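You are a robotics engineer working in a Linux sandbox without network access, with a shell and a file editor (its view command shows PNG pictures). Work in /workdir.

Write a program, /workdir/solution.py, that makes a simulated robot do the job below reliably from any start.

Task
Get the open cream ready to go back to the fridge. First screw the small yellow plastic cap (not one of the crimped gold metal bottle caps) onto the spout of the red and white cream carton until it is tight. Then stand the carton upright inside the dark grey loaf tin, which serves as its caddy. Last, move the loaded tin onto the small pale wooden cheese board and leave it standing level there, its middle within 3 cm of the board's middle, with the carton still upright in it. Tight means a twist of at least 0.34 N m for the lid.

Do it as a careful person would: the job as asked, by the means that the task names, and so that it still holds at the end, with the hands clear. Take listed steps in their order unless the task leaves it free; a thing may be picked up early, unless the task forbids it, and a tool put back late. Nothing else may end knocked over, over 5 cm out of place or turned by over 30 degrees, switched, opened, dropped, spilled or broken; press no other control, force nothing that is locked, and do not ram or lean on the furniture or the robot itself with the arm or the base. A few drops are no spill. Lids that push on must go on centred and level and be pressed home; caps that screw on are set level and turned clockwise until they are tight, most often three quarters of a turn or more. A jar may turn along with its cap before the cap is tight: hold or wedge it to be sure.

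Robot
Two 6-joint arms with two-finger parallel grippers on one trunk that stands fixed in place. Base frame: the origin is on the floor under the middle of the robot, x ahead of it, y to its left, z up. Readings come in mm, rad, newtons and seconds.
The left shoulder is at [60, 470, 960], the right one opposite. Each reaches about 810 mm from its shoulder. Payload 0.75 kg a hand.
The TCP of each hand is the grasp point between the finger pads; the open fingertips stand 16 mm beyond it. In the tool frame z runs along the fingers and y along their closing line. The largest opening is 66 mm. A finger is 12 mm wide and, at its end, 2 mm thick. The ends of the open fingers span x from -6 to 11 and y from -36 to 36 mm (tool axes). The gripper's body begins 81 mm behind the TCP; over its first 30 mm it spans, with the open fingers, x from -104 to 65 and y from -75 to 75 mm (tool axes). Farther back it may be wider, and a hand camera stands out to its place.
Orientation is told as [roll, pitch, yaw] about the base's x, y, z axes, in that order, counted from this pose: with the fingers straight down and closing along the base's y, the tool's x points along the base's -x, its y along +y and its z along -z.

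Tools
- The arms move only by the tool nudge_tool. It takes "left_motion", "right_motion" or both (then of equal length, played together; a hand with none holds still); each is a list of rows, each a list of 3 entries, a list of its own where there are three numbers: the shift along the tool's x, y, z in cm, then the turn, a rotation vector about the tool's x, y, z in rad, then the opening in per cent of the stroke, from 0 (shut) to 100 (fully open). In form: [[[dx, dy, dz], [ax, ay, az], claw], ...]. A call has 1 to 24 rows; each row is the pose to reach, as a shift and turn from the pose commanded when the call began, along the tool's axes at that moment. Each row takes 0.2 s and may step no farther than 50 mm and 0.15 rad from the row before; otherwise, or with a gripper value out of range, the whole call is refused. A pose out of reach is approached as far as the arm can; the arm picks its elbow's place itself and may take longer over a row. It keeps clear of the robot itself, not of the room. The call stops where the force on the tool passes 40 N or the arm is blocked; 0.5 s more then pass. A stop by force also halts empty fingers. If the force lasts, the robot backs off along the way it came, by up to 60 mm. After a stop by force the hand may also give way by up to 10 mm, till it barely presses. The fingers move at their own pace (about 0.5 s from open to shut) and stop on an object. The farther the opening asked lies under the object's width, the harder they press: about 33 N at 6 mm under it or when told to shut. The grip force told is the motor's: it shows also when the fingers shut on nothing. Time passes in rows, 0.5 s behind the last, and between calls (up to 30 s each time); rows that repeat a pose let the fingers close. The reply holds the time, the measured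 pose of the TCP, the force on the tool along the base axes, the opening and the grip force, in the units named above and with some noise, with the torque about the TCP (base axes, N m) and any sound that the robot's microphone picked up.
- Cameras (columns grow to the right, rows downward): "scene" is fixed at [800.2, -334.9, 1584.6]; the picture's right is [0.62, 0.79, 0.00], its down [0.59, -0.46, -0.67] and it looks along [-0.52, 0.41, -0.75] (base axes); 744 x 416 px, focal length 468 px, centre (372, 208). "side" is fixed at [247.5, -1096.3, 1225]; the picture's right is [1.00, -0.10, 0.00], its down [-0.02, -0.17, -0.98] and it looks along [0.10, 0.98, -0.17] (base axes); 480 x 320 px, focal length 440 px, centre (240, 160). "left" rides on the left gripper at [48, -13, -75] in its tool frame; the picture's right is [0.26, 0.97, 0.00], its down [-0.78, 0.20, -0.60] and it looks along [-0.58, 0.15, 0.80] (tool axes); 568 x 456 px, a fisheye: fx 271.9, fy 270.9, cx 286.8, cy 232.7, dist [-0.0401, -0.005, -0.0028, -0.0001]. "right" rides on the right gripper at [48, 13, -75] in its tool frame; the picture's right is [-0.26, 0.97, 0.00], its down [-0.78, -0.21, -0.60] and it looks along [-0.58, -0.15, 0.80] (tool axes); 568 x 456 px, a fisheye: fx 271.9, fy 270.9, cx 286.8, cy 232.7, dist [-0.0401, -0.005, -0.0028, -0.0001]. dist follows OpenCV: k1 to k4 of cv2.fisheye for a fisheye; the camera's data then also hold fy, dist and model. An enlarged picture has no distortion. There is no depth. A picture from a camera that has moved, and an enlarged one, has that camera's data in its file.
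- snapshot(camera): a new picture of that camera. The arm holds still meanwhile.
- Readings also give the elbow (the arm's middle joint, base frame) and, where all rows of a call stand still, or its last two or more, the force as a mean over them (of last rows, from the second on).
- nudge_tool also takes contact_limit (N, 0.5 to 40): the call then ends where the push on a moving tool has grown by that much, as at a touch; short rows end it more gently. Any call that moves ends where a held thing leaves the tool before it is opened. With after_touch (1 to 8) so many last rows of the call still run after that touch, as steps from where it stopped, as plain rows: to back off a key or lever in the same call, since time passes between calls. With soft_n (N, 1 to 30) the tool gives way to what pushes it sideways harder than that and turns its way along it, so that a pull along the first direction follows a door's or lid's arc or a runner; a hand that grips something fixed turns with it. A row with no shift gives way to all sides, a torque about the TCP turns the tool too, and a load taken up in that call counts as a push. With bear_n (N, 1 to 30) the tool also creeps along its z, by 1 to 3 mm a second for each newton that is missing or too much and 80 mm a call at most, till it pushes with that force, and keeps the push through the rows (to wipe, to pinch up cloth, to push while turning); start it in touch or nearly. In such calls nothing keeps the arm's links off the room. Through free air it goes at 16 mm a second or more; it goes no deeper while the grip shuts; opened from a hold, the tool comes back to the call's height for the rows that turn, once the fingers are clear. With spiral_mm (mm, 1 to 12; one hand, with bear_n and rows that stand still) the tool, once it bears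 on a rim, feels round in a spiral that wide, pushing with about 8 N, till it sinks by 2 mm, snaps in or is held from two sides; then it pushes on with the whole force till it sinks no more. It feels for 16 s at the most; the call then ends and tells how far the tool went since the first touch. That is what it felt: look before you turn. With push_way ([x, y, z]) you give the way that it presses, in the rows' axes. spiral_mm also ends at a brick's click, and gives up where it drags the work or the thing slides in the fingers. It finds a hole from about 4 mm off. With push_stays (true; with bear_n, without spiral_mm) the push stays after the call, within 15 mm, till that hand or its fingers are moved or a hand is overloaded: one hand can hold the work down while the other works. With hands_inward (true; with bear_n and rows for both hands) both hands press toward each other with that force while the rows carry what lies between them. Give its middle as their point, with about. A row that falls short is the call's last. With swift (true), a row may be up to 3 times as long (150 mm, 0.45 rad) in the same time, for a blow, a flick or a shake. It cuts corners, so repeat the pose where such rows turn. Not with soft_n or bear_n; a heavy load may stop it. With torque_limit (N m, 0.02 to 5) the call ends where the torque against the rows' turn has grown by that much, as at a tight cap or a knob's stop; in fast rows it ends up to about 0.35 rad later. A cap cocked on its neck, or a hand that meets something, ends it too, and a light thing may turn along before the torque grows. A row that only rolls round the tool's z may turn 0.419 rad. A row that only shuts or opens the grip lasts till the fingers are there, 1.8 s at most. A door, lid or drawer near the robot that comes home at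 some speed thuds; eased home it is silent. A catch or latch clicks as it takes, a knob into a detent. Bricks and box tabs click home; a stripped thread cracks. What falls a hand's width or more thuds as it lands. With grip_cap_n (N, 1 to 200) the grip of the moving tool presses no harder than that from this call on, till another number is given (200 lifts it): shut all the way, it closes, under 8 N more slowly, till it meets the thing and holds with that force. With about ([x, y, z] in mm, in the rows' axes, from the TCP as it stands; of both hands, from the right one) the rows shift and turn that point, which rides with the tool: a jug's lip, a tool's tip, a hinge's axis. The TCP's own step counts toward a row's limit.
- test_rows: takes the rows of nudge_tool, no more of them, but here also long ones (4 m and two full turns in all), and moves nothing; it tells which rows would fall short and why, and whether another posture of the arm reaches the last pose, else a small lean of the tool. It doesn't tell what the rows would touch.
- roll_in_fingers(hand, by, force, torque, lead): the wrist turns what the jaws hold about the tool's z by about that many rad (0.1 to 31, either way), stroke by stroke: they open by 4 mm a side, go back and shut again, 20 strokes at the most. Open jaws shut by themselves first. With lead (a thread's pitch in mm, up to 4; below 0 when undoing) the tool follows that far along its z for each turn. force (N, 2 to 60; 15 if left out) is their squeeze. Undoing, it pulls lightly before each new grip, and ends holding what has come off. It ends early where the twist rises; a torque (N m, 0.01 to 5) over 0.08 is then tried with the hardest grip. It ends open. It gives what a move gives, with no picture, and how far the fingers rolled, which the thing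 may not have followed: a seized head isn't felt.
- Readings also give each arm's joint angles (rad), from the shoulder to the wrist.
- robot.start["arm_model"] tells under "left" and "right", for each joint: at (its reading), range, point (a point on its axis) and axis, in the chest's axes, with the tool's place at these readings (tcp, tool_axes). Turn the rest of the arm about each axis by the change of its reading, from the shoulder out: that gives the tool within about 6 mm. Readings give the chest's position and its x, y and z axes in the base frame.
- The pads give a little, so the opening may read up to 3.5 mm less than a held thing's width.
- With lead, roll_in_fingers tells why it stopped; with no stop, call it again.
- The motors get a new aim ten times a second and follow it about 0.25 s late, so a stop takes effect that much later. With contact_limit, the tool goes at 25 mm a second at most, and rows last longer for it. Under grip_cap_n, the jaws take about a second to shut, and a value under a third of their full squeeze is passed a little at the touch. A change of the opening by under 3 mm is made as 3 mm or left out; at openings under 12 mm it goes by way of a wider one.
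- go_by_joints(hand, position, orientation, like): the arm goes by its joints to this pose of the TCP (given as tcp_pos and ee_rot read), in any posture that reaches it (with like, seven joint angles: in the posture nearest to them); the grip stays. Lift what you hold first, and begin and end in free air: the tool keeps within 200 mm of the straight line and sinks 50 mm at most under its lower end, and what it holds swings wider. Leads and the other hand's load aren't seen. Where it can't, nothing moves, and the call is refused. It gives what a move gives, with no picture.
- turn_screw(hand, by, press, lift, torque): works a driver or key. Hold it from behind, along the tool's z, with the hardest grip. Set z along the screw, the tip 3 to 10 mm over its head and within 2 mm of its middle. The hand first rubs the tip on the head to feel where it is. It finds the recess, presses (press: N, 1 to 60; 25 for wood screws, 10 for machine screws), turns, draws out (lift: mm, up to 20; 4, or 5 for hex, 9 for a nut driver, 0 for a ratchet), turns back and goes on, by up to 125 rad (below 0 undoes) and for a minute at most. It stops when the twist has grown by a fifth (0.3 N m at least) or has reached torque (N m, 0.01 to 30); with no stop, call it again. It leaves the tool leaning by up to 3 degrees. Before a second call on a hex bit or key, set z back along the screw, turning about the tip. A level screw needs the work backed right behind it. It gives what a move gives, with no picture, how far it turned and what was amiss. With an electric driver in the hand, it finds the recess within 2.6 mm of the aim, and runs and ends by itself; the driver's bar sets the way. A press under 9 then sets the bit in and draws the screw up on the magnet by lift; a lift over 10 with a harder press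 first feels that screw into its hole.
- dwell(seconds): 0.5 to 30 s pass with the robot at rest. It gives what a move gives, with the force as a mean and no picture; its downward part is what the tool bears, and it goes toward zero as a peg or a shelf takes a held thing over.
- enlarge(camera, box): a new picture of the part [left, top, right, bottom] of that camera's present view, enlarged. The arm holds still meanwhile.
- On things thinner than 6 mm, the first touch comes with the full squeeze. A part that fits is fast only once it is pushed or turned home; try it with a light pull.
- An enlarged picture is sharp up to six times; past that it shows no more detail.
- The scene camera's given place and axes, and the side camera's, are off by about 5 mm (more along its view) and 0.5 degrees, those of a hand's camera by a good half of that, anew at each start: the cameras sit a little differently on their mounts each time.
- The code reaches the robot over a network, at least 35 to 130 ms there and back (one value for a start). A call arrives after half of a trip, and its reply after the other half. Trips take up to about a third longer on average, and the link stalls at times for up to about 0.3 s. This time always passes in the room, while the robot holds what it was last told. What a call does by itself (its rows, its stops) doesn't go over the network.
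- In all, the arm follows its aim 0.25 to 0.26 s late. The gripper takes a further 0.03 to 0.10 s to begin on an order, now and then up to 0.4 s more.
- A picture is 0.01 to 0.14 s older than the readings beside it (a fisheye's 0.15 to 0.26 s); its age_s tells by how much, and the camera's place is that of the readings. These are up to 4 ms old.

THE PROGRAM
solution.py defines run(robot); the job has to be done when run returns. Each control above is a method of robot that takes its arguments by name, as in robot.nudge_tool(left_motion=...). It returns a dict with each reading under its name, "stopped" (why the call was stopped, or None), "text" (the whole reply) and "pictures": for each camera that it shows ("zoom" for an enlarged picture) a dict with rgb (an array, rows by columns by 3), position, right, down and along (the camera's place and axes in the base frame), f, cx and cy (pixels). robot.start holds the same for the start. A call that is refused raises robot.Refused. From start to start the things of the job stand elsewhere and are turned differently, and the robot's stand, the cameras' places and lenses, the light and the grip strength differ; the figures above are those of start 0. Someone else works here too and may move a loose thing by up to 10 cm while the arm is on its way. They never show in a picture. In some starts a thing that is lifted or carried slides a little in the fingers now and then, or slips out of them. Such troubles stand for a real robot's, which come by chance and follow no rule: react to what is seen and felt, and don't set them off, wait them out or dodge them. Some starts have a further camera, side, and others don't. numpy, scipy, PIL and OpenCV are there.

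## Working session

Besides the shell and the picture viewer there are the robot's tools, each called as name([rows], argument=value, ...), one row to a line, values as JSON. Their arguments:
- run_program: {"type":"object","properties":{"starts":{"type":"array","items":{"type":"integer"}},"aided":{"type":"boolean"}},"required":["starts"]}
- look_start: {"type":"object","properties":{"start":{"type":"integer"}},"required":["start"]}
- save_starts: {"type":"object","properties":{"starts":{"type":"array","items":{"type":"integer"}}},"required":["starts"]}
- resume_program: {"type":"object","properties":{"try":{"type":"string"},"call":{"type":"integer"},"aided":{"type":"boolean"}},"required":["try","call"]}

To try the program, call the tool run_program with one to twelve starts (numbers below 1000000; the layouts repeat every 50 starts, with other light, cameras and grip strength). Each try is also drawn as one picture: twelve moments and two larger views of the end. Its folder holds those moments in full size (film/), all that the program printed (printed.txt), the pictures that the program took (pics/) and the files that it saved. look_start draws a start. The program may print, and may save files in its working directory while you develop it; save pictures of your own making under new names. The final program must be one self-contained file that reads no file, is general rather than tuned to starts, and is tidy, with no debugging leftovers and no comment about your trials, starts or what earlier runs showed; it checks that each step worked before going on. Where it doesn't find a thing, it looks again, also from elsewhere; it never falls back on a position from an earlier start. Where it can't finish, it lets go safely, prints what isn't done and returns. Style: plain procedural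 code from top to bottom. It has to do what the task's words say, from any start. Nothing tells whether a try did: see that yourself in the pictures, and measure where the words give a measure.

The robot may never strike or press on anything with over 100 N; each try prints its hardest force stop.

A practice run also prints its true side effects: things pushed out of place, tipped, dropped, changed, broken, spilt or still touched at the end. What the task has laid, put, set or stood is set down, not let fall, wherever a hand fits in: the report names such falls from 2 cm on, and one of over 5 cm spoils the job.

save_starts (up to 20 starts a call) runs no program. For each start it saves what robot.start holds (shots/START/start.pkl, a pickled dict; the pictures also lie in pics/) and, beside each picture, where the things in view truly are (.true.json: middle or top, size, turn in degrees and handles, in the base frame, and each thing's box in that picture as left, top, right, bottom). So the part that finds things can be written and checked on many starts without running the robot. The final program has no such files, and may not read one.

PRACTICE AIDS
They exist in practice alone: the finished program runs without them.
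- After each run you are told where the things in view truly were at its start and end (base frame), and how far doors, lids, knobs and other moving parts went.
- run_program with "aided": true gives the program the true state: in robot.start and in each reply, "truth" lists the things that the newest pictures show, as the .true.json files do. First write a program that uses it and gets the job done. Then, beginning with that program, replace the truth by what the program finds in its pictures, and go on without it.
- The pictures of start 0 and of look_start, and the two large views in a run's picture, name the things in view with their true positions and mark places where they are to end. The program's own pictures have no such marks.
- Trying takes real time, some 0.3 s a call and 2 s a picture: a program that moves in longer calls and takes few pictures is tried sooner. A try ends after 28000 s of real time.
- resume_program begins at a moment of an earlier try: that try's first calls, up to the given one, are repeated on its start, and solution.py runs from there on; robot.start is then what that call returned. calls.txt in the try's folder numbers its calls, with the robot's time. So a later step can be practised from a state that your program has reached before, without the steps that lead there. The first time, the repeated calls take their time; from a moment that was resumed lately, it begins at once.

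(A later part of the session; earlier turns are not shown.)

View /workdir/v/a.jpg

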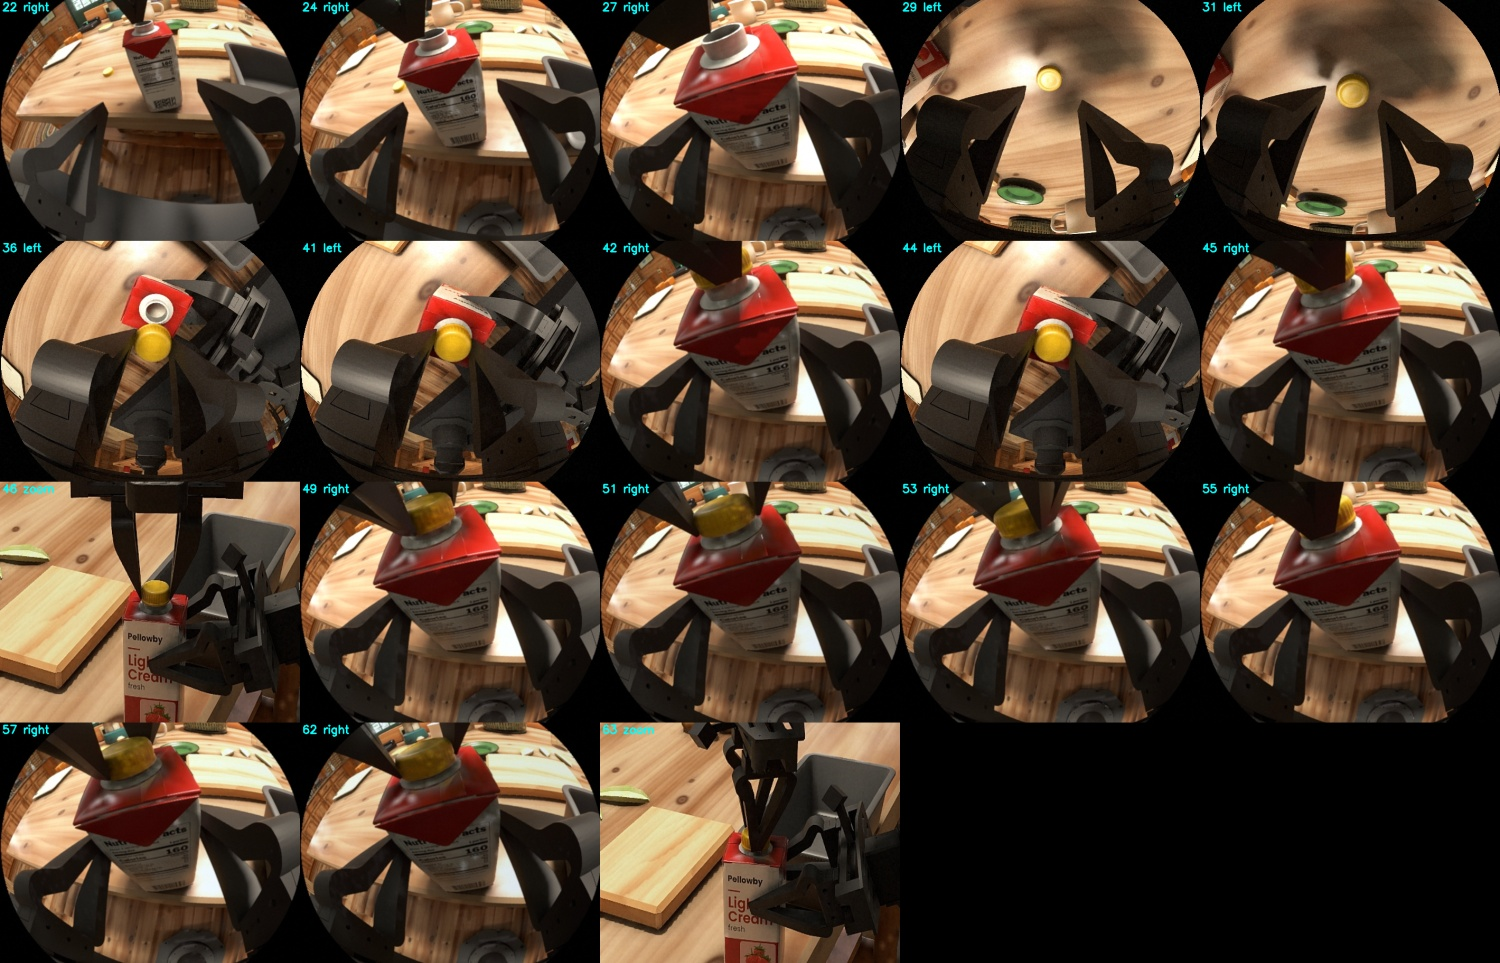

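```bash
cd /workdir && ls . dev runs && wc -l dev/*.py && cat b.sh && cat dev/p1_motion.py
```

```text
.:
b.sh
dev
dev_old
pics
runs
shots
solution.py
start0
tools.py
v

dev:
base.py
dbg.py
lg.py
ov.py
p1_motion.py
p2_shapes.py
p3_see.py
p4_find.py
p5_plan.py
p6_handle.py
pics.py
t10.py
t2.py
t3.py
t4.py
t5.py
t6.py
t7.py
t8.py
t9.py
vis0.py
x8.py
x9.py
xc.py

runs:
002_start0
003_start0
004_start0
004_start2
004_start5
004_start7
005_start2
006_start12
007_start12
008_start12
009_start12
010_start12
011_start12
012_start14
013_start14
014_start12
015_start0
016_start12
017_start0
017_start12
017_start5
018_start12
   93 dev/base.py
   69 dev/dbg.py
   10 dev/lg.py
   22 dev/ov.py
  294 dev/p1_motion.py
  122 dev/p2_shapes.py
  283 dev/p3_see.py
  100 dev/p4_find.py
  240 dev/p5_plan.py
  166 dev/p6_handle.py
    9 dev/pics.py
   15 dev/t10.py
   27 dev/t2.py
   14 dev/t3.py
   22 dev/t4.py
   23 dev/t5.py
   10 dev/t6.py
   14 dev/t7.py
   21 dev/t8.py
   18 dev/t9.py
   20 dev/vis0.py
   26 dev/x8.py
   14 dev/x9.py
    8 dev/xc.py
 1640 total
cd /workdir; cat dev/p[1-6]_*.py "$@" dev/dbg.py > solution.py; python3 -c "import solution"
import cv2
import numpy as np
from scipy.linalg import block_diag
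from scipy.spatial.transform import Rotation

# Lengths are in mm and angles in rad. A pose is a pair (position, rotation matrix) in the base frame.
UP = np.array([0.0, 0.0, 1.0])
DOWN = np.diag([-1.0, 1.0, -1.0])
ORIGIN = (np.zeros(3), np.eye(3))
TABLE = 860.0
TIP = 16.0
STROKE = 66.0
SHOULDER = {"left": np.array([60.0, 470.0, 960.0]), "right": np.array([60.0, -470.0, 960.0])}
JOINT_LOW = np.array([-3.0, -1.7, 0.42, -2.9, 0.15, -2.98])
JOINT_HIGH = np.array([3.0, 1.17, 3.0, 2.9, 2.15, 2.98])
JOINT_PLAY = np.array([4, 18, 7, 5, 5, 4]) * 1e-3
JOINT_STIFFNESS = np.array([43, 265, 227, 10.4, 37, 10.4]) * 1e3
JOINT_SAG = np.array([0, 9, 0, 0, 2, 0]) * 1e-3

state = {}
arms = {}
things = {}
cameras = {}


class Trouble(Exception):
    """A step did not work out."""


# ---------------------------------------------------------------- geometry

def rot_z(angle):
    c, s = np.cos(angle), np.sin(angle)
    return np.array([[c, -s, 0], [s, c, 0], [0, 0, 1.0]])


def rot_y(angle):
    c, s = np.cos(angle), np.sin(angle)
    return np.array([[c, 0, s], [0, 1.0, 0], [-s, 0, c]])


def rot_about(vector):
    return cv2.Rodrigues(np.asarray(vector, float))[0]


def rot_vector(R):
    return Rotation.from_matrix(R).as_rotvec()


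def wrap(angle, period=2 * np.pi):
    return (angle + period / 2) % period - period / 2


def flat(vector):
    return float(np.hypot(vector[0], vector[1]))


def at_height(p, z):
    return np.array([p[0], p[1], z], float)


def compose(outer, inner):
    return outer[0] + outer[1] @ inner[0], outer[1] @ inner[1]


def relative(frame, pose):
    return frame[1].T @ (pose[0] - frame[0]), frame[1].T @ pose[1]


def placed(pose, points):
    return points @ pose[1].T + pose[0]


def shifted(pose, shift):
    return pose[0] + shift, pose[1]


def yaw_of(pose):
    return np.arctan2(pose[1][1, 0], pose[1][0, 0])


def bearing(hand, p):
    return np.arctan2(p[1] - SHOULDER[hand][1], p[0] - SHOULDER[hand][0])


def pointing(heading, lean=0.0, roll=0.0):
    """Fingers down, leaning toward a heading, then rolled about their own direction."""
    return rot_z(heading) @ rot_y(-lean) @ DOWN @ rot_z(roll)


def forward(hand, q):
    waist = rot_z(q[0])
    forearm = waist @ rot_y(q[1] + q[2])
    R = forearm @ rot_z(q[3]) @ rot_y(q[4]) @ rot_z(q[5])
    return SHOULDER[hand] + waist @ rot_y(q[1]) @ [60, 0, 300] + 300 * forearm[:, 2] + 200 * R[:, 2], R


def inverse(hand, p, R):
    wrist = p - 200 * R[:, 2] - SHOULDER[hand]
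    upper, crook = np.hypot(60, 300), np.arctan2(60, 300)
    bend = np.arccos(np.clip((wrist @ wrist - upper ** 2 - 300 ** 2) / (600 * upper), -1, 1))
    waist = np.arctan2(wrist[1], wrist[0])
    lift = np.arctan2(flat(wrist), wrist[2]) - np.arctan2(300 * np.sin(bend), upper + 300 * np.cos(bend))
    W = (rot_z(waist) @ rot_y(lift + bend)).T @ R
    return np.array([waist, lift - crook, bend + crook, np.arctan2(W[1, 2], W[0, 2]),
                     np.arccos(np.clip(W[2, 2], -1, 1)), np.arctan2(W[2, 1], -W[2, 0])])


def true_pose(hand, q, offsets=None):
    """The hand's real pose at joint readings q: the joints' zero points and the arm's foot are off."""
    offsets = arms[hand]["offsets"] if offsets is None else offsets
    p, R = forward(hand, q + offsets[:6])
    return p + offsets[6:], R


def joints_for(hand, p, R):
    """The joint readings at which the hand really has this pose."""
    offsets = arms[hand]["offsets"]
    return inverse(hand, p - offsets[6:], R) - offsets[:6]


def slack(q):
    """How far the joints are from their limits and from a straight wrist."""
    return float(min(np.min(q - JOINT_LOW), np.min(JOINT_HIGH - q)))


# ---------------------------------------------------------------- readings

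def reading(hand, name):
    return np.array(state["reply"][f"{hand}_{name}"], float)


def read_pose(hand):
    return reading(hand, "tcp_pos"), Rotation.from_euler("xyz", reading(hand, "ee_rot")).as_matrix() @ DOWN


def read_joints(hand):
    return inverse(hand, *read_pose(hand))


def hand_pose(hand):
    return true_pose(hand, read_joints(hand))


def opening(hand):
    return float(reading(hand, "opening"))


# ---------------------------------------------------------------- motion

def nudge(hand, rows, **options):
    """Play rows of (shift in mm, turn) with the hand's present grip order; tell why they stopped."""
    motion = [[[float(v) / 10 for v in shift], [float(v) for v in turn], arms[hand]["claw"]] for shift, turn in rows]
    state["reply"] = state["robot"].nudge_tool(**{f"{hand}_motion": motion}, **options)
    return state["reply"]["stopped"]


def forget_aim(hand):
    """The commanded pose is no longer known: guess it from the reading."""
    arms[hand]["aim"] = read_joints(hand) - JOINT_SAG
    arms[hand]["doubt"] = (3 * JOINT_PLAY) ** 2
    arms[hand]["way"] = np.zeros(6)


def grip(hand, width, **options):
    arms[hand]["claw"] = float(np.clip(100 * width / STROKE, 0, 100))
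    nudge(hand, [(np.zeros(3), np.zeros(3))], **options)
    return opening(hand)


def leg(hand, start, end, pace):
    """Joint readings along a straight leg, turning whichever way the wrist allows; None if there is none."""
    (p0, R0), (p1, R1) = start, end
    quat = Rotation.from_matrix(R1 @ R0.T).as_quat()
    twist = wrap(2 * np.arctan2(quat[2], quat[3]))
    swing = rot_vector(rot_z(-twist) @ R1 @ R0.T)
    q0 = joints_for(hand, p0, R0)
    for turn in (twist, twist - 2 * np.pi * np.sign(twist)):
        rows = max(np.linalg.norm(p1 - p0) / pace, np.hypot(turn, np.linalg.norm(swing)) / min(0.125, pace / 200))
        count = int(np.ceil(rows)) + 1
        speed = np.minimum(1.0, 0.5 * np.minimum(np.arange(count), np.arange(count)[::-1]) + 0.5)
        path = np.array([joints_for(hand, p0 + t * (p1 - p0), rot_z(t * turn) @ rot_about(t * swing) @ R0)
                         for t in np.cumsum(speed) / speed.sum()])
        if slack(path) > min(0.0, slack(q0) - 0.02) and np.abs(np.diff(np.vstack([q0, path]), axis=0)).max() < 0.9:
            return list(path)
    return None


def plan(hand, start, poses, pace=35.0):
    path = []
    for end in poses:
        part = leg(hand, start, end, pace)
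        if part is None:
            return None
        path += part
        start = end
    return path


def play(hand, aims, **options):
    """Command the joints through these aims, in as many calls as it takes."""
    arm = arms[hand]
    steps, last = [], arm["aim"]
    for q in aims:
        for count in range(1, 30):
            part = [last + (q - last) * k / count for k in range(count + 1)]
            poses = [forward(hand, a) for a in part]
            if all(np.linalg.norm(a[0] - b[0]) < 49 and np.linalg.norm(rot_vector(a[1].T @ b[1])) < 0.147
                   for a, b in zip(poses, poses[1:])):
                break
        steps += part[1:]
        last = q
    while steps:
        p0, R0 = forward(hand, arm["aim"])
        count = 1
        while count < min(24, len(steps)) and np.linalg.norm(rot_vector(R0.T @ forward(hand, steps[count])[1])) < 2.8:
            count += 1
        part, steps = steps[:count], steps[count:]
        poses = [forward(hand, q) for q in part]
        stopped = nudge(hand, [(R0.T @ (p - p0), rot_vector(R0.T @ R)) for p, R in poses], **options)
        arm["aim"] = part[-1]
        p, R = read_pose(hand)
        if not stopped and (np.linalg.norm(p - poses[-1][0]) > 60 or np.linalg.norm(rot_vector(R.T @ poses[-1][1])) > 0.25):
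            stopped = "the arm did not follow"
        if stopped:
            forget_aim(hand)
            return stopped
    return None


def move(hand, *poses, pace=35.0, width=None, free=True, ease=True, **options):
    """Go through real poses on straight legs. Each joint's aim leads by its friction, and is eased at the end."""
    arm = arms[hand]
    path = plan(hand, hand_pose(hand), poses, pace)
    if path is None:
        raise Trouble(f"the {hand} hand cannot reach {np.round(poses[-1][0])}")
    if width is not None:
        arm["claw"] = float(np.clip(100 * width / STROKE, 0, 100))
    first = last = read_joints(hand)
    way, aims = arm["way"], []
    for q in path:
        moving = np.abs(q - last) > 1e-3
        way, last = np.where(moving, np.sign(q - last), way), np.where(moving, q, last)
        aims.append(q - JOINT_SAG + way * JOINT_PLAY)
    arm["way"] = 0 * way if ease else way
    stopped = play(hand, aims + [aims[-1], path[-1] - JOINT_SAG + arm["way"] * JOINT_PLAY], **options)
    if free and not stopped:
        noise = (0.6 * JOINT_PLAY) ** 2 * np.where(np.abs(path[-1] - first) > JOINT_PLAY, 0.2, 1.0)
        arm["doubt"] = arm["doubt"] + 0.002 ** 2
        gain = arm["doubt"] / (arm["doubt"] + noise)
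        arm["aim"] = arm["aim"] + gain * (read_joints(hand) - path[-1])
        arm["doubt"] = arm["doubt"] * (1 - gain)
    return stopped


def twist(hand, angle, step=0.14, **options):
    """Roll the wrist alone; positive is clockwise for fingers that point down."""
    count = int(np.ceil(abs(angle) / step))
    return play(hand, [arms[hand]["aim"] + np.eye(6)[5] * angle * min(k + 1, count) / count for k in range(count + 2)], **options)


def jacobian(hand, q):
    return np.column_stack([(forward(hand, q + 1e-4 * e)[0] - forward(hand, q)[0]) / 1e-4 for e in np.eye(6)])


def inch(hand, change, rows=1, lead=1.0):
    """Change the joints by a little, taking up the friction of those that reverse."""
    arm = arms[hand]
    way = np.where(np.abs(change) > 5e-4, np.sign(change), arm["way"])
    start = arm["aim"] + lead * (way - arm["way"]) * JOINT_PLAY
    arm["way"] = way
    return play(hand, [start + change * min(k + 1, rows) / rows for k in range(rows + 1)])


def sink(hand, depth, rows):
    p, R = read_pose(hand)
    return inch(hand, inverse(hand, p - depth * UP, R) - inverse(hand, p, R), rows)


def press(hand, force):
    """Add to the hand's downward push, in N."""
    return inch(hand, -force * jacobian(hand, read_joints(hand))[2] / JOINT_STIFFNESS, 3)


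def line_up(hand, p):
    """Bring the TCP right above a point with the waist and the wrist's bend alone."""
    for _ in range(4):
        miss = (p - hand_pose(hand)[0])[:2]
        if flat(miss) < 0.45:
            break
        change = np.zeros(6)
        change[[0, 4]] = np.linalg.solve(jacobian(hand, read_joints(hand))[:2, [0, 4]], miss)
        say('   line', miss, reading(hand, 'tcp_pos')[2])
        inch(hand, change, lead=0.5)
```

```bash
cd /workdir && cat dev/p2_shapes.py dev/p3_see.py
```

```text
# ---------------------------------------------------------------- shapes of the hand and of the things

def block(xs, ys, zs):
    """Points all over a box."""
    axes = [np.linspace(a, b, int(np.ceil((b - a) / 16)) + 1) for a, b in (xs, ys, zs)]
    points = np.stack(np.meshgrid(*axes), -1).reshape(-1, 3)
    return points[np.any((points == points.min(0)) | (points == points.max(0)), axis=1)]


HAND_BOXES = [((-22, 22), (-75, 75), (-98, -70)), ((-38, 30), (-36, 36), (-98, -85)), ((40, 62), (-25, 25), (-92, -70)),
              ((-38, 30), (-28, 28), (-220, -98))]
HAND_PARTS = [block(*box) for box in HAND_BOXES] + [block((-22, 22), (-22, 22), (-13, 13)) @ rot_y(0.44).T + [-90, 0, -118]]
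HAND_BODY = np.vstack(HAND_PARTS)
FINGER = np.array([[x, y, z] for z, left, right, thick in ((16, -3, 9, 3), (6, -6, 11, 7), (-4, -9, 13, 11), (-14, -12, 15, 15),
                                                           (-28, -18, 20, 21), (-42, -25, 28, 26), (-56, -25, 25, 26))
                   for x in (left, (left + right) / 2, right) for y in ((16 - z) * 0.08, thick)])
CARTON_HALF, CARTON_TOP, SPOUT_TOP = 27.0, 120.3, 132.2
CAP_RADIUS, CAP_HEIGHT = 13.5, 10.5
TIN_HALF, TIN_HEIGHT, TIN_FLOOR = np.array([125.0, 65.0]), 70.0, 4.0
BOARD_HALF, BOARD_HEIGHT = np.array([100.0, 65.0]), 25.0
SIZE = {"cap": (CAP_RADIUS, CAP_RADIUS, CAP_HEIGHT), "carton": (28.5, 28.5, CARTON_TOP + 1),
        "tin": (*TIN_HALF, TIN_HEIGHT), "board": (*BOARD_HALF, BOARD_HEIGHT)}
BOXES = {name: [((-a, a), (-b, b), (0, top))] for name, (a, b, top) in SIZE.items()}
BOXES["carton"].append(((-14, 14), (-14, 14), (0, SPOUT_TOP + 3)))
BOXES["hand"] = HAND_BOXES + [((-115, -65), (-22, 22), (-140, -97)), ((-25, 28), (-58, 58), (-70, -25)),
                              ((-14, 16), (-46, 46), (-25, TIP))]


def finger_points(width):
    finger = FINGER + [0, width / 2, 0]
    return np.vstack([finger, finger * [1, -1, 1]])


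def thing_points(name):
    return np.vstack([block(*box) for box in BOXES[name]])


# ---------------------------------------------------------------- outlines of things
# An outline has one row per point: position, direction of the edge, outward direction, and the kind of edge.

ANY, RED_ENDS, RED_BEGINS, BRIGHTENS, DARKENS, YELLOW_ENDS, GREY_ENDS = range(7)


def circle_edge(radius, z, kind, count=32):
    angle = (np.arange(count) + 0.5) * 2 * np.pi / count
    out = np.column_stack([np.cos(angle), np.sin(angle), 0 * angle])
    return np.column_stack([out * radius + z * UP, np.cross(UP, out), out, np.full(count, kind)])


def straight_edge(a, b, out, kind, count):
    a, b = np.array(a, float), np.array(b, float)
    rest = np.concatenate([(b - a) / np.linalg.norm(b - a), out, [kind]])
    return np.hstack([a + (b - a) * (np.arange(count)[:, None] + 0.5) / count, np.tile(rest, (count, 1))])


def box_edge(a, b, z, kind, along, across, corner):
    ends = [straight_edge([s * a, corner - b, z], [s * a, b - corner, z], [s, 0, 0], kind, across) for s in (1, -1)]
    sides = [straight_edge([corner - a, s * b, z], [a - corner, s * b, z], [0, s, 0], kind, along) for s in (1, -1)]
    return np.vstack(ends + sides)


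def facing(edge, eye, upward=0.0):
    toward = eye - edge[:, :3]
    toward /= np.linalg.norm(toward, axis=1)[:, None]
    return np.sum(toward * edge[:, 6:9], axis=1) + upward * toward[:, 2]


def cap_outline(eye, z=0.0):
    top, foot = circle_edge(12.8, z + 9.9, YELLOW_ENDS), circle_edge(CAP_RADIUS, z + 0.8, YELLOW_ENDS)
    return np.vstack([top[facing(top, eye) < 0], foot[facing(foot, eye) > 0]])


def carton_body(eye):
    top = box_edge(27.6, 27.6, CARTON_TOP, RED_ENDS, 12, 12, 2)
    foot = box_edge(CARTON_HALF, CARTON_HALF, 0, ANY, 8, 8, 2)
    parts = [top, foot[facing(foot, eye) > 0.1]]
    for sx in (1, -1):
        for sy in (1, -1):
            if max(sx * eye[0], sy * eye[1]) > CARTON_HALF + 12:
                x, y = sx * CARTON_HALF, sy * CARTON_HALF
                parts.append(straight_edge([x, y, 4], [x, y, 110], [0.7 * sx, 0.7 * sy, 0], ANY, 14))
    return np.vstack(parts)


def flange_edge(eye, radius, z):
    """The part of the spout's flange that a cylinder of this radius and top leaves in view."""
    flange = circle_edge(16.45, 121.9, RED_BEGINS)
    sight = flange[:, :3] + (eye - flange[:, :3]) * (z - 121.9) / (eye[2] - 121.9)
    return flange[(np.hypot(sight[:, 0], sight[:, 1]) > radius + 1.5) & (facing(flange, eye) > -0.6) | (facing(flange, eye) > 0)]


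def open_carton_outline(eye):
    return np.vstack([carton_body(eye), flange_edge(eye, 11.0, SPOUT_TOP),
                      circle_edge(11.0, SPOUT_TOP, DARKENS, 24), circle_edge(9.2, SPOUT_TOP, BRIGHTENS, 24)])


def closed_carton_outline(eye):
    top = circle_edge(12.8, SPOUT_TOP + 1.2, YELLOW_ENDS)
    return np.vstack([carton_body(eye), flange_edge(eye, CAP_RADIUS, SPOUT_TOP + 1.2), top[facing(top, eye) < 0]])


def tin_outline(eye):
    outer = box_edge(*TIN_HALF, 68.7, ANY, 24, 12, 14)
    outer[:, 9] = np.where(facing(outer, eye, -0.35) < 0, GREY_ENDS, ANY)
    return np.vstack([outer, box_edge(117, 57, TIN_HEIGHT, ANY, 24, 12, 10)])


def board_outline(eye):
    upper, lower = box_edge(*BOARD_HALF, 20, ANY, 18, 12, 6), box_edge(*BOARD_HALF, 5, ANY, 18, 12, 6)
    return np.vstack([box_edge(95, 60, BOARD_HEIGHT, DARKENS, 18, 12, 4),
                      upper[facing(upper, eye, 1.0) > 0.3], lower[facing(lower, eye) > 0.2]])


def finger_outline(eye):
    parts = []
    for s in (1, -1):
        parts += [straight_edge([0, s * 32.65, TIP], [7, s * 32.65, TIP], [0, -0.3 * s, 1], BRIGHTENS, 6),
                  straight_edge([-1.6, s * 32.75, 14], [-19.9, s * 37.6, -38], [-1, -0.3 * s, 0], BRIGHTENS, 24),
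                  straight_edge([8.85, s * 36.1, 13], [16, s * 50.85, -22], [0.5, s, 0], BRIGHTENS, 14)]
    return np.vstack(parts)


# ---------------------------------------------------------------- cameras

def make_view(picture):
    """A picture with its lens and its camera's pose; hidden pixels are NaN in 'image'."""
    u, _, v = np.linalg.svd(np.column_stack([picture["right"], picture["down"], picture["along"]]))
    return {"rgb": picture["rgb"], "image": cv2.GaussianBlur(picture["rgb"].astype(np.float32), (0, 0), 0.7),
            "pose": (np.array(picture["position"], float), u @ v),
            "focal": np.array([picture["f"], picture.get("fy", picture["f"])]),
            "centre": np.array([picture["cx"], picture["cy"]]),
            "dist": picture["dist"] if picture.get("model") == "fisheye" else None}


def to_pixels(view, points):
    """Pixels of points given in the camera's own axes."""
    if view["dist"] is None:
        scale = 1 / np.maximum(points[..., 2], 1e-3)
    else:
        radius = np.hypot(points[..., 0], points[..., 1]) + 1e-9
        angle = np.arctan2(radius, points[..., 2])
        a2, k = np.minimum(angle ** 2, 2.2), view["dist"]
        scale = angle * (1 + a2 * (k[0] + a2 * (k[1] + a2 * (k[2] + a2 * k[3])))) / radius
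    return view["centre"] + view["focal"] * points[..., :2] * scale[..., None]


def eye_pose(view, change=0.0):
    """The camera's real pose, as far as the errors of its arm or its stand are known."""
    offsets = view["owner"]["offsets"] + change
    if "hand" in view:
        return compose(true_pose(view["hand"], view["joints"], offsets), view["owner"]["mount"])
    return view["pose"][0] + offsets[:3], rot_about(offsets[3:]) @ view["pose"][1]


def project(view, points):
    p, R = eye_pose(view)
    return to_pixels(view, (np.asarray(points, float) - p) @ R)


def hide(view, points, rim=2):
    """Blank out what lies behind a convex body."""
    mask = np.zeros(view["rgb"].shape[:2], np.uint8)
    pixels = np.round(np.clip(project(view, points), -3000, 3000)).astype(np.int32)
    cv2.fillConvexPoly(mask, cv2.convexHull(pixels), 1)
    view["image"][cv2.dilate(mask, np.ones((2 * rim + 1, 2 * rim + 1), np.uint8)) > 0] = np.nan


def hand_view(hand, picture=None):
    """A picture of the hand's camera with the fingers blanked out."""
    view = make_view(picture or state["robot"].snapshot(camera=hand)["pictures"][hand])
    view.update(owner=arms[hand], hand=hand, joints=read_joints(hand))
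    rows, columns = np.indices(view["rgb"].shape[:2])
    view["image"][(np.hypot(columns - view["centre"][0], rows - view["centre"][1]) > 272) | (rows > 408)] = np.nan
    tip = np.array([[-2, -0.5, 16], [8.5, -0.5, 16], [8.5, 2.7, 16], [12.5, 10.5, -4], [16.5, 19, -23], [-11, 2, -12],
                    [-20, 4.5, -38], [-28, 6.5, -60], [22, 3.5, -28], [19, 24, -32]])
    root = np.array([[17, 17, -24], [22, 3.5, -28], [30, 4, -38], [29, 30, -42], [30, 4, -55], [-20, 4.5, -38],
                     [-28, 6.5, -60], [0, 40, -60]])
    for side in (1, -1):
        for part in (tip, root):
            hide(view, placed(hand_pose(hand), (part + [0, opening(hand) / 2, 0]) * [1, side, 1]))
    return view


def room_view(camera, picture=None):
    """A picture of a fixed camera with the arms blanked out."""
    view = make_view(picture or state["robot"].snapshot(camera=camera)["pictures"][camera])
    view["owner"] = cameras[camera]
    ball = block((-32, 32), (-32, 32), (-32, 32))
    for hand in arms:
        p, R = tool = hand_pose(hand)
        joints = [SHOULDER[hand], reading(hand, "elbow"), p - 200 * R[:, 2]]
        for a, b in zip(joints, joints[1:]):
            hide(view, np.vstack([a + ball, b + ball]))
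        for part in HAND_PARTS + np.split(finger_points(opening(hand)), 2):
            hide(view, placed(tool, part))
    return view


# ---------------------------------------------------------------- fitting outlines to pictures

def edge_peaks(image, pixels, normals, kinds, reach):
    """The four best edges of the right kind along each normal: offsets, strengths, and which points are in view."""
    step = max(0.5, reach / 20)
    offsets = np.arange(-reach - 2 * step, reach + 2.5 * step, step)
    grid = pixels[:, None] + offsets[None, :, None] * normals[:, None]
    along = normals[:, None, ::-1] * [-1, 1]
    colour = 12 + sum(cv2.remap(image, (grid + side * along).astype(np.float32), None, cv2.INTER_LINEAR,
                                borderValue=(np.nan,) * 3) for side in (-1.2, 0, 1.2)) / 3
    r, g, b = np.moveaxis(np.log(colour), 2, 0)
    cues = np.array([np.log(colour.sum(2)), r - g, r - b, 2 * g - r - b])
    light, red, warm, yellow = (cues[..., 2:] - cues[..., :-2]) / min(1.0, step)
    response = np.choose(kinds.astype(int)[:, None], [np.sqrt(light ** 2 + 2 * red ** 2 + 2 * warm ** 2), -red, red,
                                                      light, -light, -yellow, 2 * warm + 0.3 * np.abs(light)])
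    response = np.maximum(response, 0)
    before, here, after = response[:, :-2], response[:, 1:-1], response[:, 2:]
    peaks = np.where((here > before) & (here >= after), here, 0)
    best = np.argsort(-peaks, axis=1)[:, :4]
    a, strength, c = (np.nan_to_num(np.take_along_axis(m, best, 1)) for m in (before, peaks, after))
    where = offsets[2:-2][best] + step * np.clip(0.5 * (a - c) / (a - 2 * strength + c - 1e-9), -0.5, 0.5)
    weight = strength ** 2 / (strength ** 2 + 0.07 ** 2) * np.sqrt(strength / (strength[:, :1] + 1e-9))
    return where, weight, np.isfinite(here[:, here.shape[1] // 2])


def agreement(edge, match, seen):
    """How well an outline met edges, lengthwise or crosswise, whichever is worse; less if little of it is in view."""
    weights = seen * (1 - edge[:, 3:5].T ** 2)
    overall = match[seen].sum() / max(seen.sum(), 1)
    return float(np.min((weights @ match + 3 * overall) / (weights.sum(1) + 3)) * min(1.0, seen.mean() / 0.4))


def fit_outlines(view, outlines, place, size, tries=150):
    """Find the parameters (unit normal beforehand) at which the outlines lie on the picture's edges.

    place(x) gives each outline's pose in the camera's axes. Returns x, its covariance and each outline's score."""
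    x, unit, reach = np.zeros(size), np.eye(size), None
    for _ in range(4):
        poses = place(x)
        edges = [outline(-R.T @ p) for outline, (p, R) in zip(outlines, poses)]

        def pixels_at(poses, column=None):
            return to_pixels(view, np.vstack([(e[:, :3] + (0.1 * e[:, column:column + 3] if column else 0)) @ R.T + p
                                              for e, (p, R) in zip(edges, poses)]))

        pixels = pixels_at(poses)
        normals = (pixels_at(poses, 3) - pixels)[:, ::-1] * [1, -1]
        normals /= np.linalg.norm(normals, axis=1)[:, None] + 1e-12
        normals *= np.where(np.sum(normals * (pixels_at(poses, 6) - pixels), axis=1) < 0, -1, 1)[:, None]
        J = np.column_stack([100 * np.sum(normals * (pixels_at(place(x + 0.01 * e)) - pixels), axis=1) for e in unit])
        reach = max(3.0, reach / 2.7) if reach else float(np.clip(2.5 * np.percentile(np.linalg.norm(J, axis=1), 70), 6, 48))
        where, weight, seen = edge_peaks(view["image"], pixels, normals, np.concatenate([e[:, 9] for e in edges]), reach)
        steps = np.random.default_rng(0).normal(size=(tries, size))
        steps[0], tries = 0, 1
        for blur in np.geomspace(reach / 3, max(0.6, reach / 12), 8):
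            miss = where - (steps @ J.T)[..., None]
            match = weight * np.exp(-0.5 * (miss / blur) ** 2)
            total = match.sum(2)
            stiffness = total / (total + 0.3) / (2 * blur) ** 2
            information = (J.T * stiffness[:, None]) @ J + unit
            pull = (stiffness * (match * miss).sum(2) / (total + 1e-9)) @ J - x - steps
            steps = steps + np.linalg.solve(information, pull[..., None])[..., 0]
        best = np.argmax(match.max(2).sum(1) - np.sum((x + steps) ** 2, axis=1))
        x = x + steps[best]
    cuts = np.cumsum([len(e) for e in edges])[:-1]
    scores = [agreement(*part) for part in zip(edges, np.split(match[best].max(1), cuts), np.split(seen, cuts))]
    return x, np.linalg.inv(information[best]), scores


def calibrate_mount(hand, picture):
    """Find where the camera really sits on the hand from the open fingers in its picture."""
    view = make_view(picture)
    view["image"] += 60
    p, R = relative(read_pose(hand), view["pose"])

    def mount(x):
        return p + R @ (x[:3] * [2.0, 2.0, 4.5]), rot_about(0.004 * x[3:]) @ R

    x, _, [score] = fit_outlines(view, [finger_outline], lambda x: [relative(mount(x), ORIGIN)], 6)
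    if score > arms[hand]["mount_score"]:
        arms[hand].update(mount=mount(x), mount_score=score)


# ---------------------------------------------------------------- one joint estimate of the errors and the things' poses

def unhidden(edge, pose, eye, others):
    """Mark the points of an outline that lie behind other things, so that they are left out."""
    points, eye = placed(pose, edge[:, :3]), placed(pose, eye)
    blocked = np.zeros(len(edge), bool)
    for name, other in others.items():
        a, b, top = SIZE[name]
        rise = np.maximum(other[0][2] + top - points[:, 2], 0) / np.maximum(eye[2] - points[:, 2], 1)
        ray = (points + np.linspace(0, 1, 7)[:, None, None] * rise[:, None] * (eye - points) - other[0]) @ other[1]
        inside = (np.abs(ray[..., 0]) < a) & (np.abs(ray[..., 1]) < b)
        blocked |= (inside != inside[0]).any(0) | inside[0] & (ray[0, :, 2] < 2)
    edge = edge.copy()
    edge[blocked, :3] += 1e5 * UP
    return edge


def moved_by(pose, change):
    return pose[0] + [change[0], change[1], 0.0], rot_z(change[2]) @ pose[1]


def standing():
    """The poses of the things that are known and in no hand."""
    return {name: thing["pose"] for name, thing in things.items()
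            if thing["pose"] is not None and name not in (arms["left"]["load"], arms["right"]["load"])}


def tie(covariance, name, owner, link, spread, turn):
    """From now on a thing's errors are those that it takes from an arm or camera by this link, and some of its own."""
    slots = things[name]["slots"]
    covariance[slots] = link @ covariance[owner["slots"]]
    covariance[:, slots] = covariance[:, owner["slots"]] @ link.T
    covariance[slots, slots] += np.array([spread, spread, turn]) ** 2


def link_of(pose_for, size):
    """How a pose's place and turn on the table follow the errors of an arm or camera."""
    p, R = pose_for(np.zeros(size))
    poses = [pose_for(1e-4 * e) for e in np.eye(size)]
    return np.array([[q[0] - p[0], q[1] - p[1], yaw_of((q, S @ R.T))] for q, S in poses]).T / 1e-4


def sight_link(view, name, pose):
    top = shifted(pose, SIZE[name][2] * UP)
    seen = relative(eye_pose(view), top)

    def pose_for(change):
        eye = eye_pose(view, change)
        p, R = compose(eye, seen)
        return eye[0] + (p - eye[0]) * (top[0][2] - eye[0][2]) / (p[2] - eye[0][2]), R

    return link_of(pose_for, len(view["owner"]["slots"]))


def measure(view, names, guesses=None):
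    """Fit things near their known poses, or near fresh guesses, together with the errors of the camera's pose."""
    owner, guesses = view["owner"], guesses or {}
    covariance = state["covariance"].copy()
    covariance[owner["slots"], owner["slots"]] += owner["drift"] ** 2
    for name in names:
        covariance[things[name]["slots"], things[name]["slots"]] += np.array([0.8, 0.8, 0.008]) ** 2
        if name in guesses:
            tie(covariance, name, owner, sight_link(view, name, guesses[name]), 7.0, 0.07)
    slots = np.concatenate([owner["slots"]] + [things[name]["slots"] for name in names])
    root, count = np.linalg.cholesky(covariance[np.ix_(slots, slots)]), len(owner["slots"])
    poses = [guesses.get(name, things[name]["pose"]) for name in names]

    def place(x):
        change = root @ x
        eye = eye_pose(view, change[:count])
        return [relative(eye, moved_by(pose, own)) for pose, own in zip(poses, change[count:].reshape(-1, 3))]

    def outline(name, pose):
        others = {other: at for other, at in standing().items() if other != name and other in ("carton", "tin")}
        return lambda eye: unhidden(things[name]["outline"](eye), pose, eye, others)

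    x, spread, scores = fit_outlines(view, [outline(*item) for item in zip(names, poses)], place, len(slots))
    gain = covariance[:, slots] @ np.linalg.inv(root).T
    return {"guesses": guesses, "change": gain @ x, "covariance": covariance - gain @ (np.eye(len(x)) - spread) @ gain.T,
            "score": dict(zip(names, scores))}


def accept(result):
    state["covariance"] = result["covariance"]
    for owner in [*arms.values(), *cameras.values()]:
        owner["offsets"] = owner["offsets"] + result["change"][owner["slots"]]
    for name, thing in things.items():
        pose = result["guesses"].get(name, thing["pose"])
        thing["pose"] = pose and moved_by(pose, result["change"][thing["slots"]])


def arm_covariance(hand):
    """Beforehand the joints' zero points may be off by degrees, but the TCP by little while the fingers point down."""
    covariance = np.diag(np.append(np.radians([1.3, 1.3, 1.3, 3.0, 2.4, 3.0]), [6.0, 6.0, 5.0]) ** 2)
    q = inverse(hand, at_height(0.3 * SHOULDER[hand], 980) + [340, 0, 0], DOWN)
    J = np.hstack([jacobian(hand, q), np.eye(3)])
    return covariance - covariance @ J.T @ np.linalg.solve(J @ covariance @ J.T + 6.0 ** 2 * np.eye(3), J @ covariance)


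def set_up(robot):
    state.update(robot=robot, reply=robot.start)
    blocks = []

    def slots(covariance):
        blocks.append(covariance)
        return sum(len(block) for block in blocks[:-1]) + np.arange(len(covariance))

    for hand in SHOULDER:
        picture = robot.start["pictures"][hand]
        arms[hand] = {"claw": 100.0, "load": None, "offsets": np.zeros(9), "slots": slots(arm_covariance(hand)),
                      "drift": np.array([0.001, 0.001, 0.001, 0.003, 0.003, 0.003, 1.2, 1.2, 1.2]),
                      "mount": relative(read_pose(hand), make_view(picture)["pose"]), "mount_score": 0.5}
        forget_aim(hand)
        calibrate_mount(hand, picture)
    for camera in ("scene", "side"):
        if camera in robot.start["pictures"]:
            along = make_view(robot.start["pictures"][camera])["pose"][1][:, 2]
            cameras[camera] = {"offsets": np.zeros(6), "drift": np.array([1.0, 1.0, 1.0, 0.0, 0.0, 0.0]), "slots": slots(
                block_diag(5.0 ** 2 * np.eye(3) + 9.0 ** 2 * np.outer(along, along), 0.009 ** 2 * np.eye(3)))}
    for name, outline in (("cap", cap_outline), ("carton", open_carton_outline), ("tin", tin_outline), ("board", board_outline)):
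        things[name] = {"outline": outline, "pose": None, "level": TABLE, "slots": slots(np.eye(3))}
    state["covariance"] = block_diag(*blocks)
```

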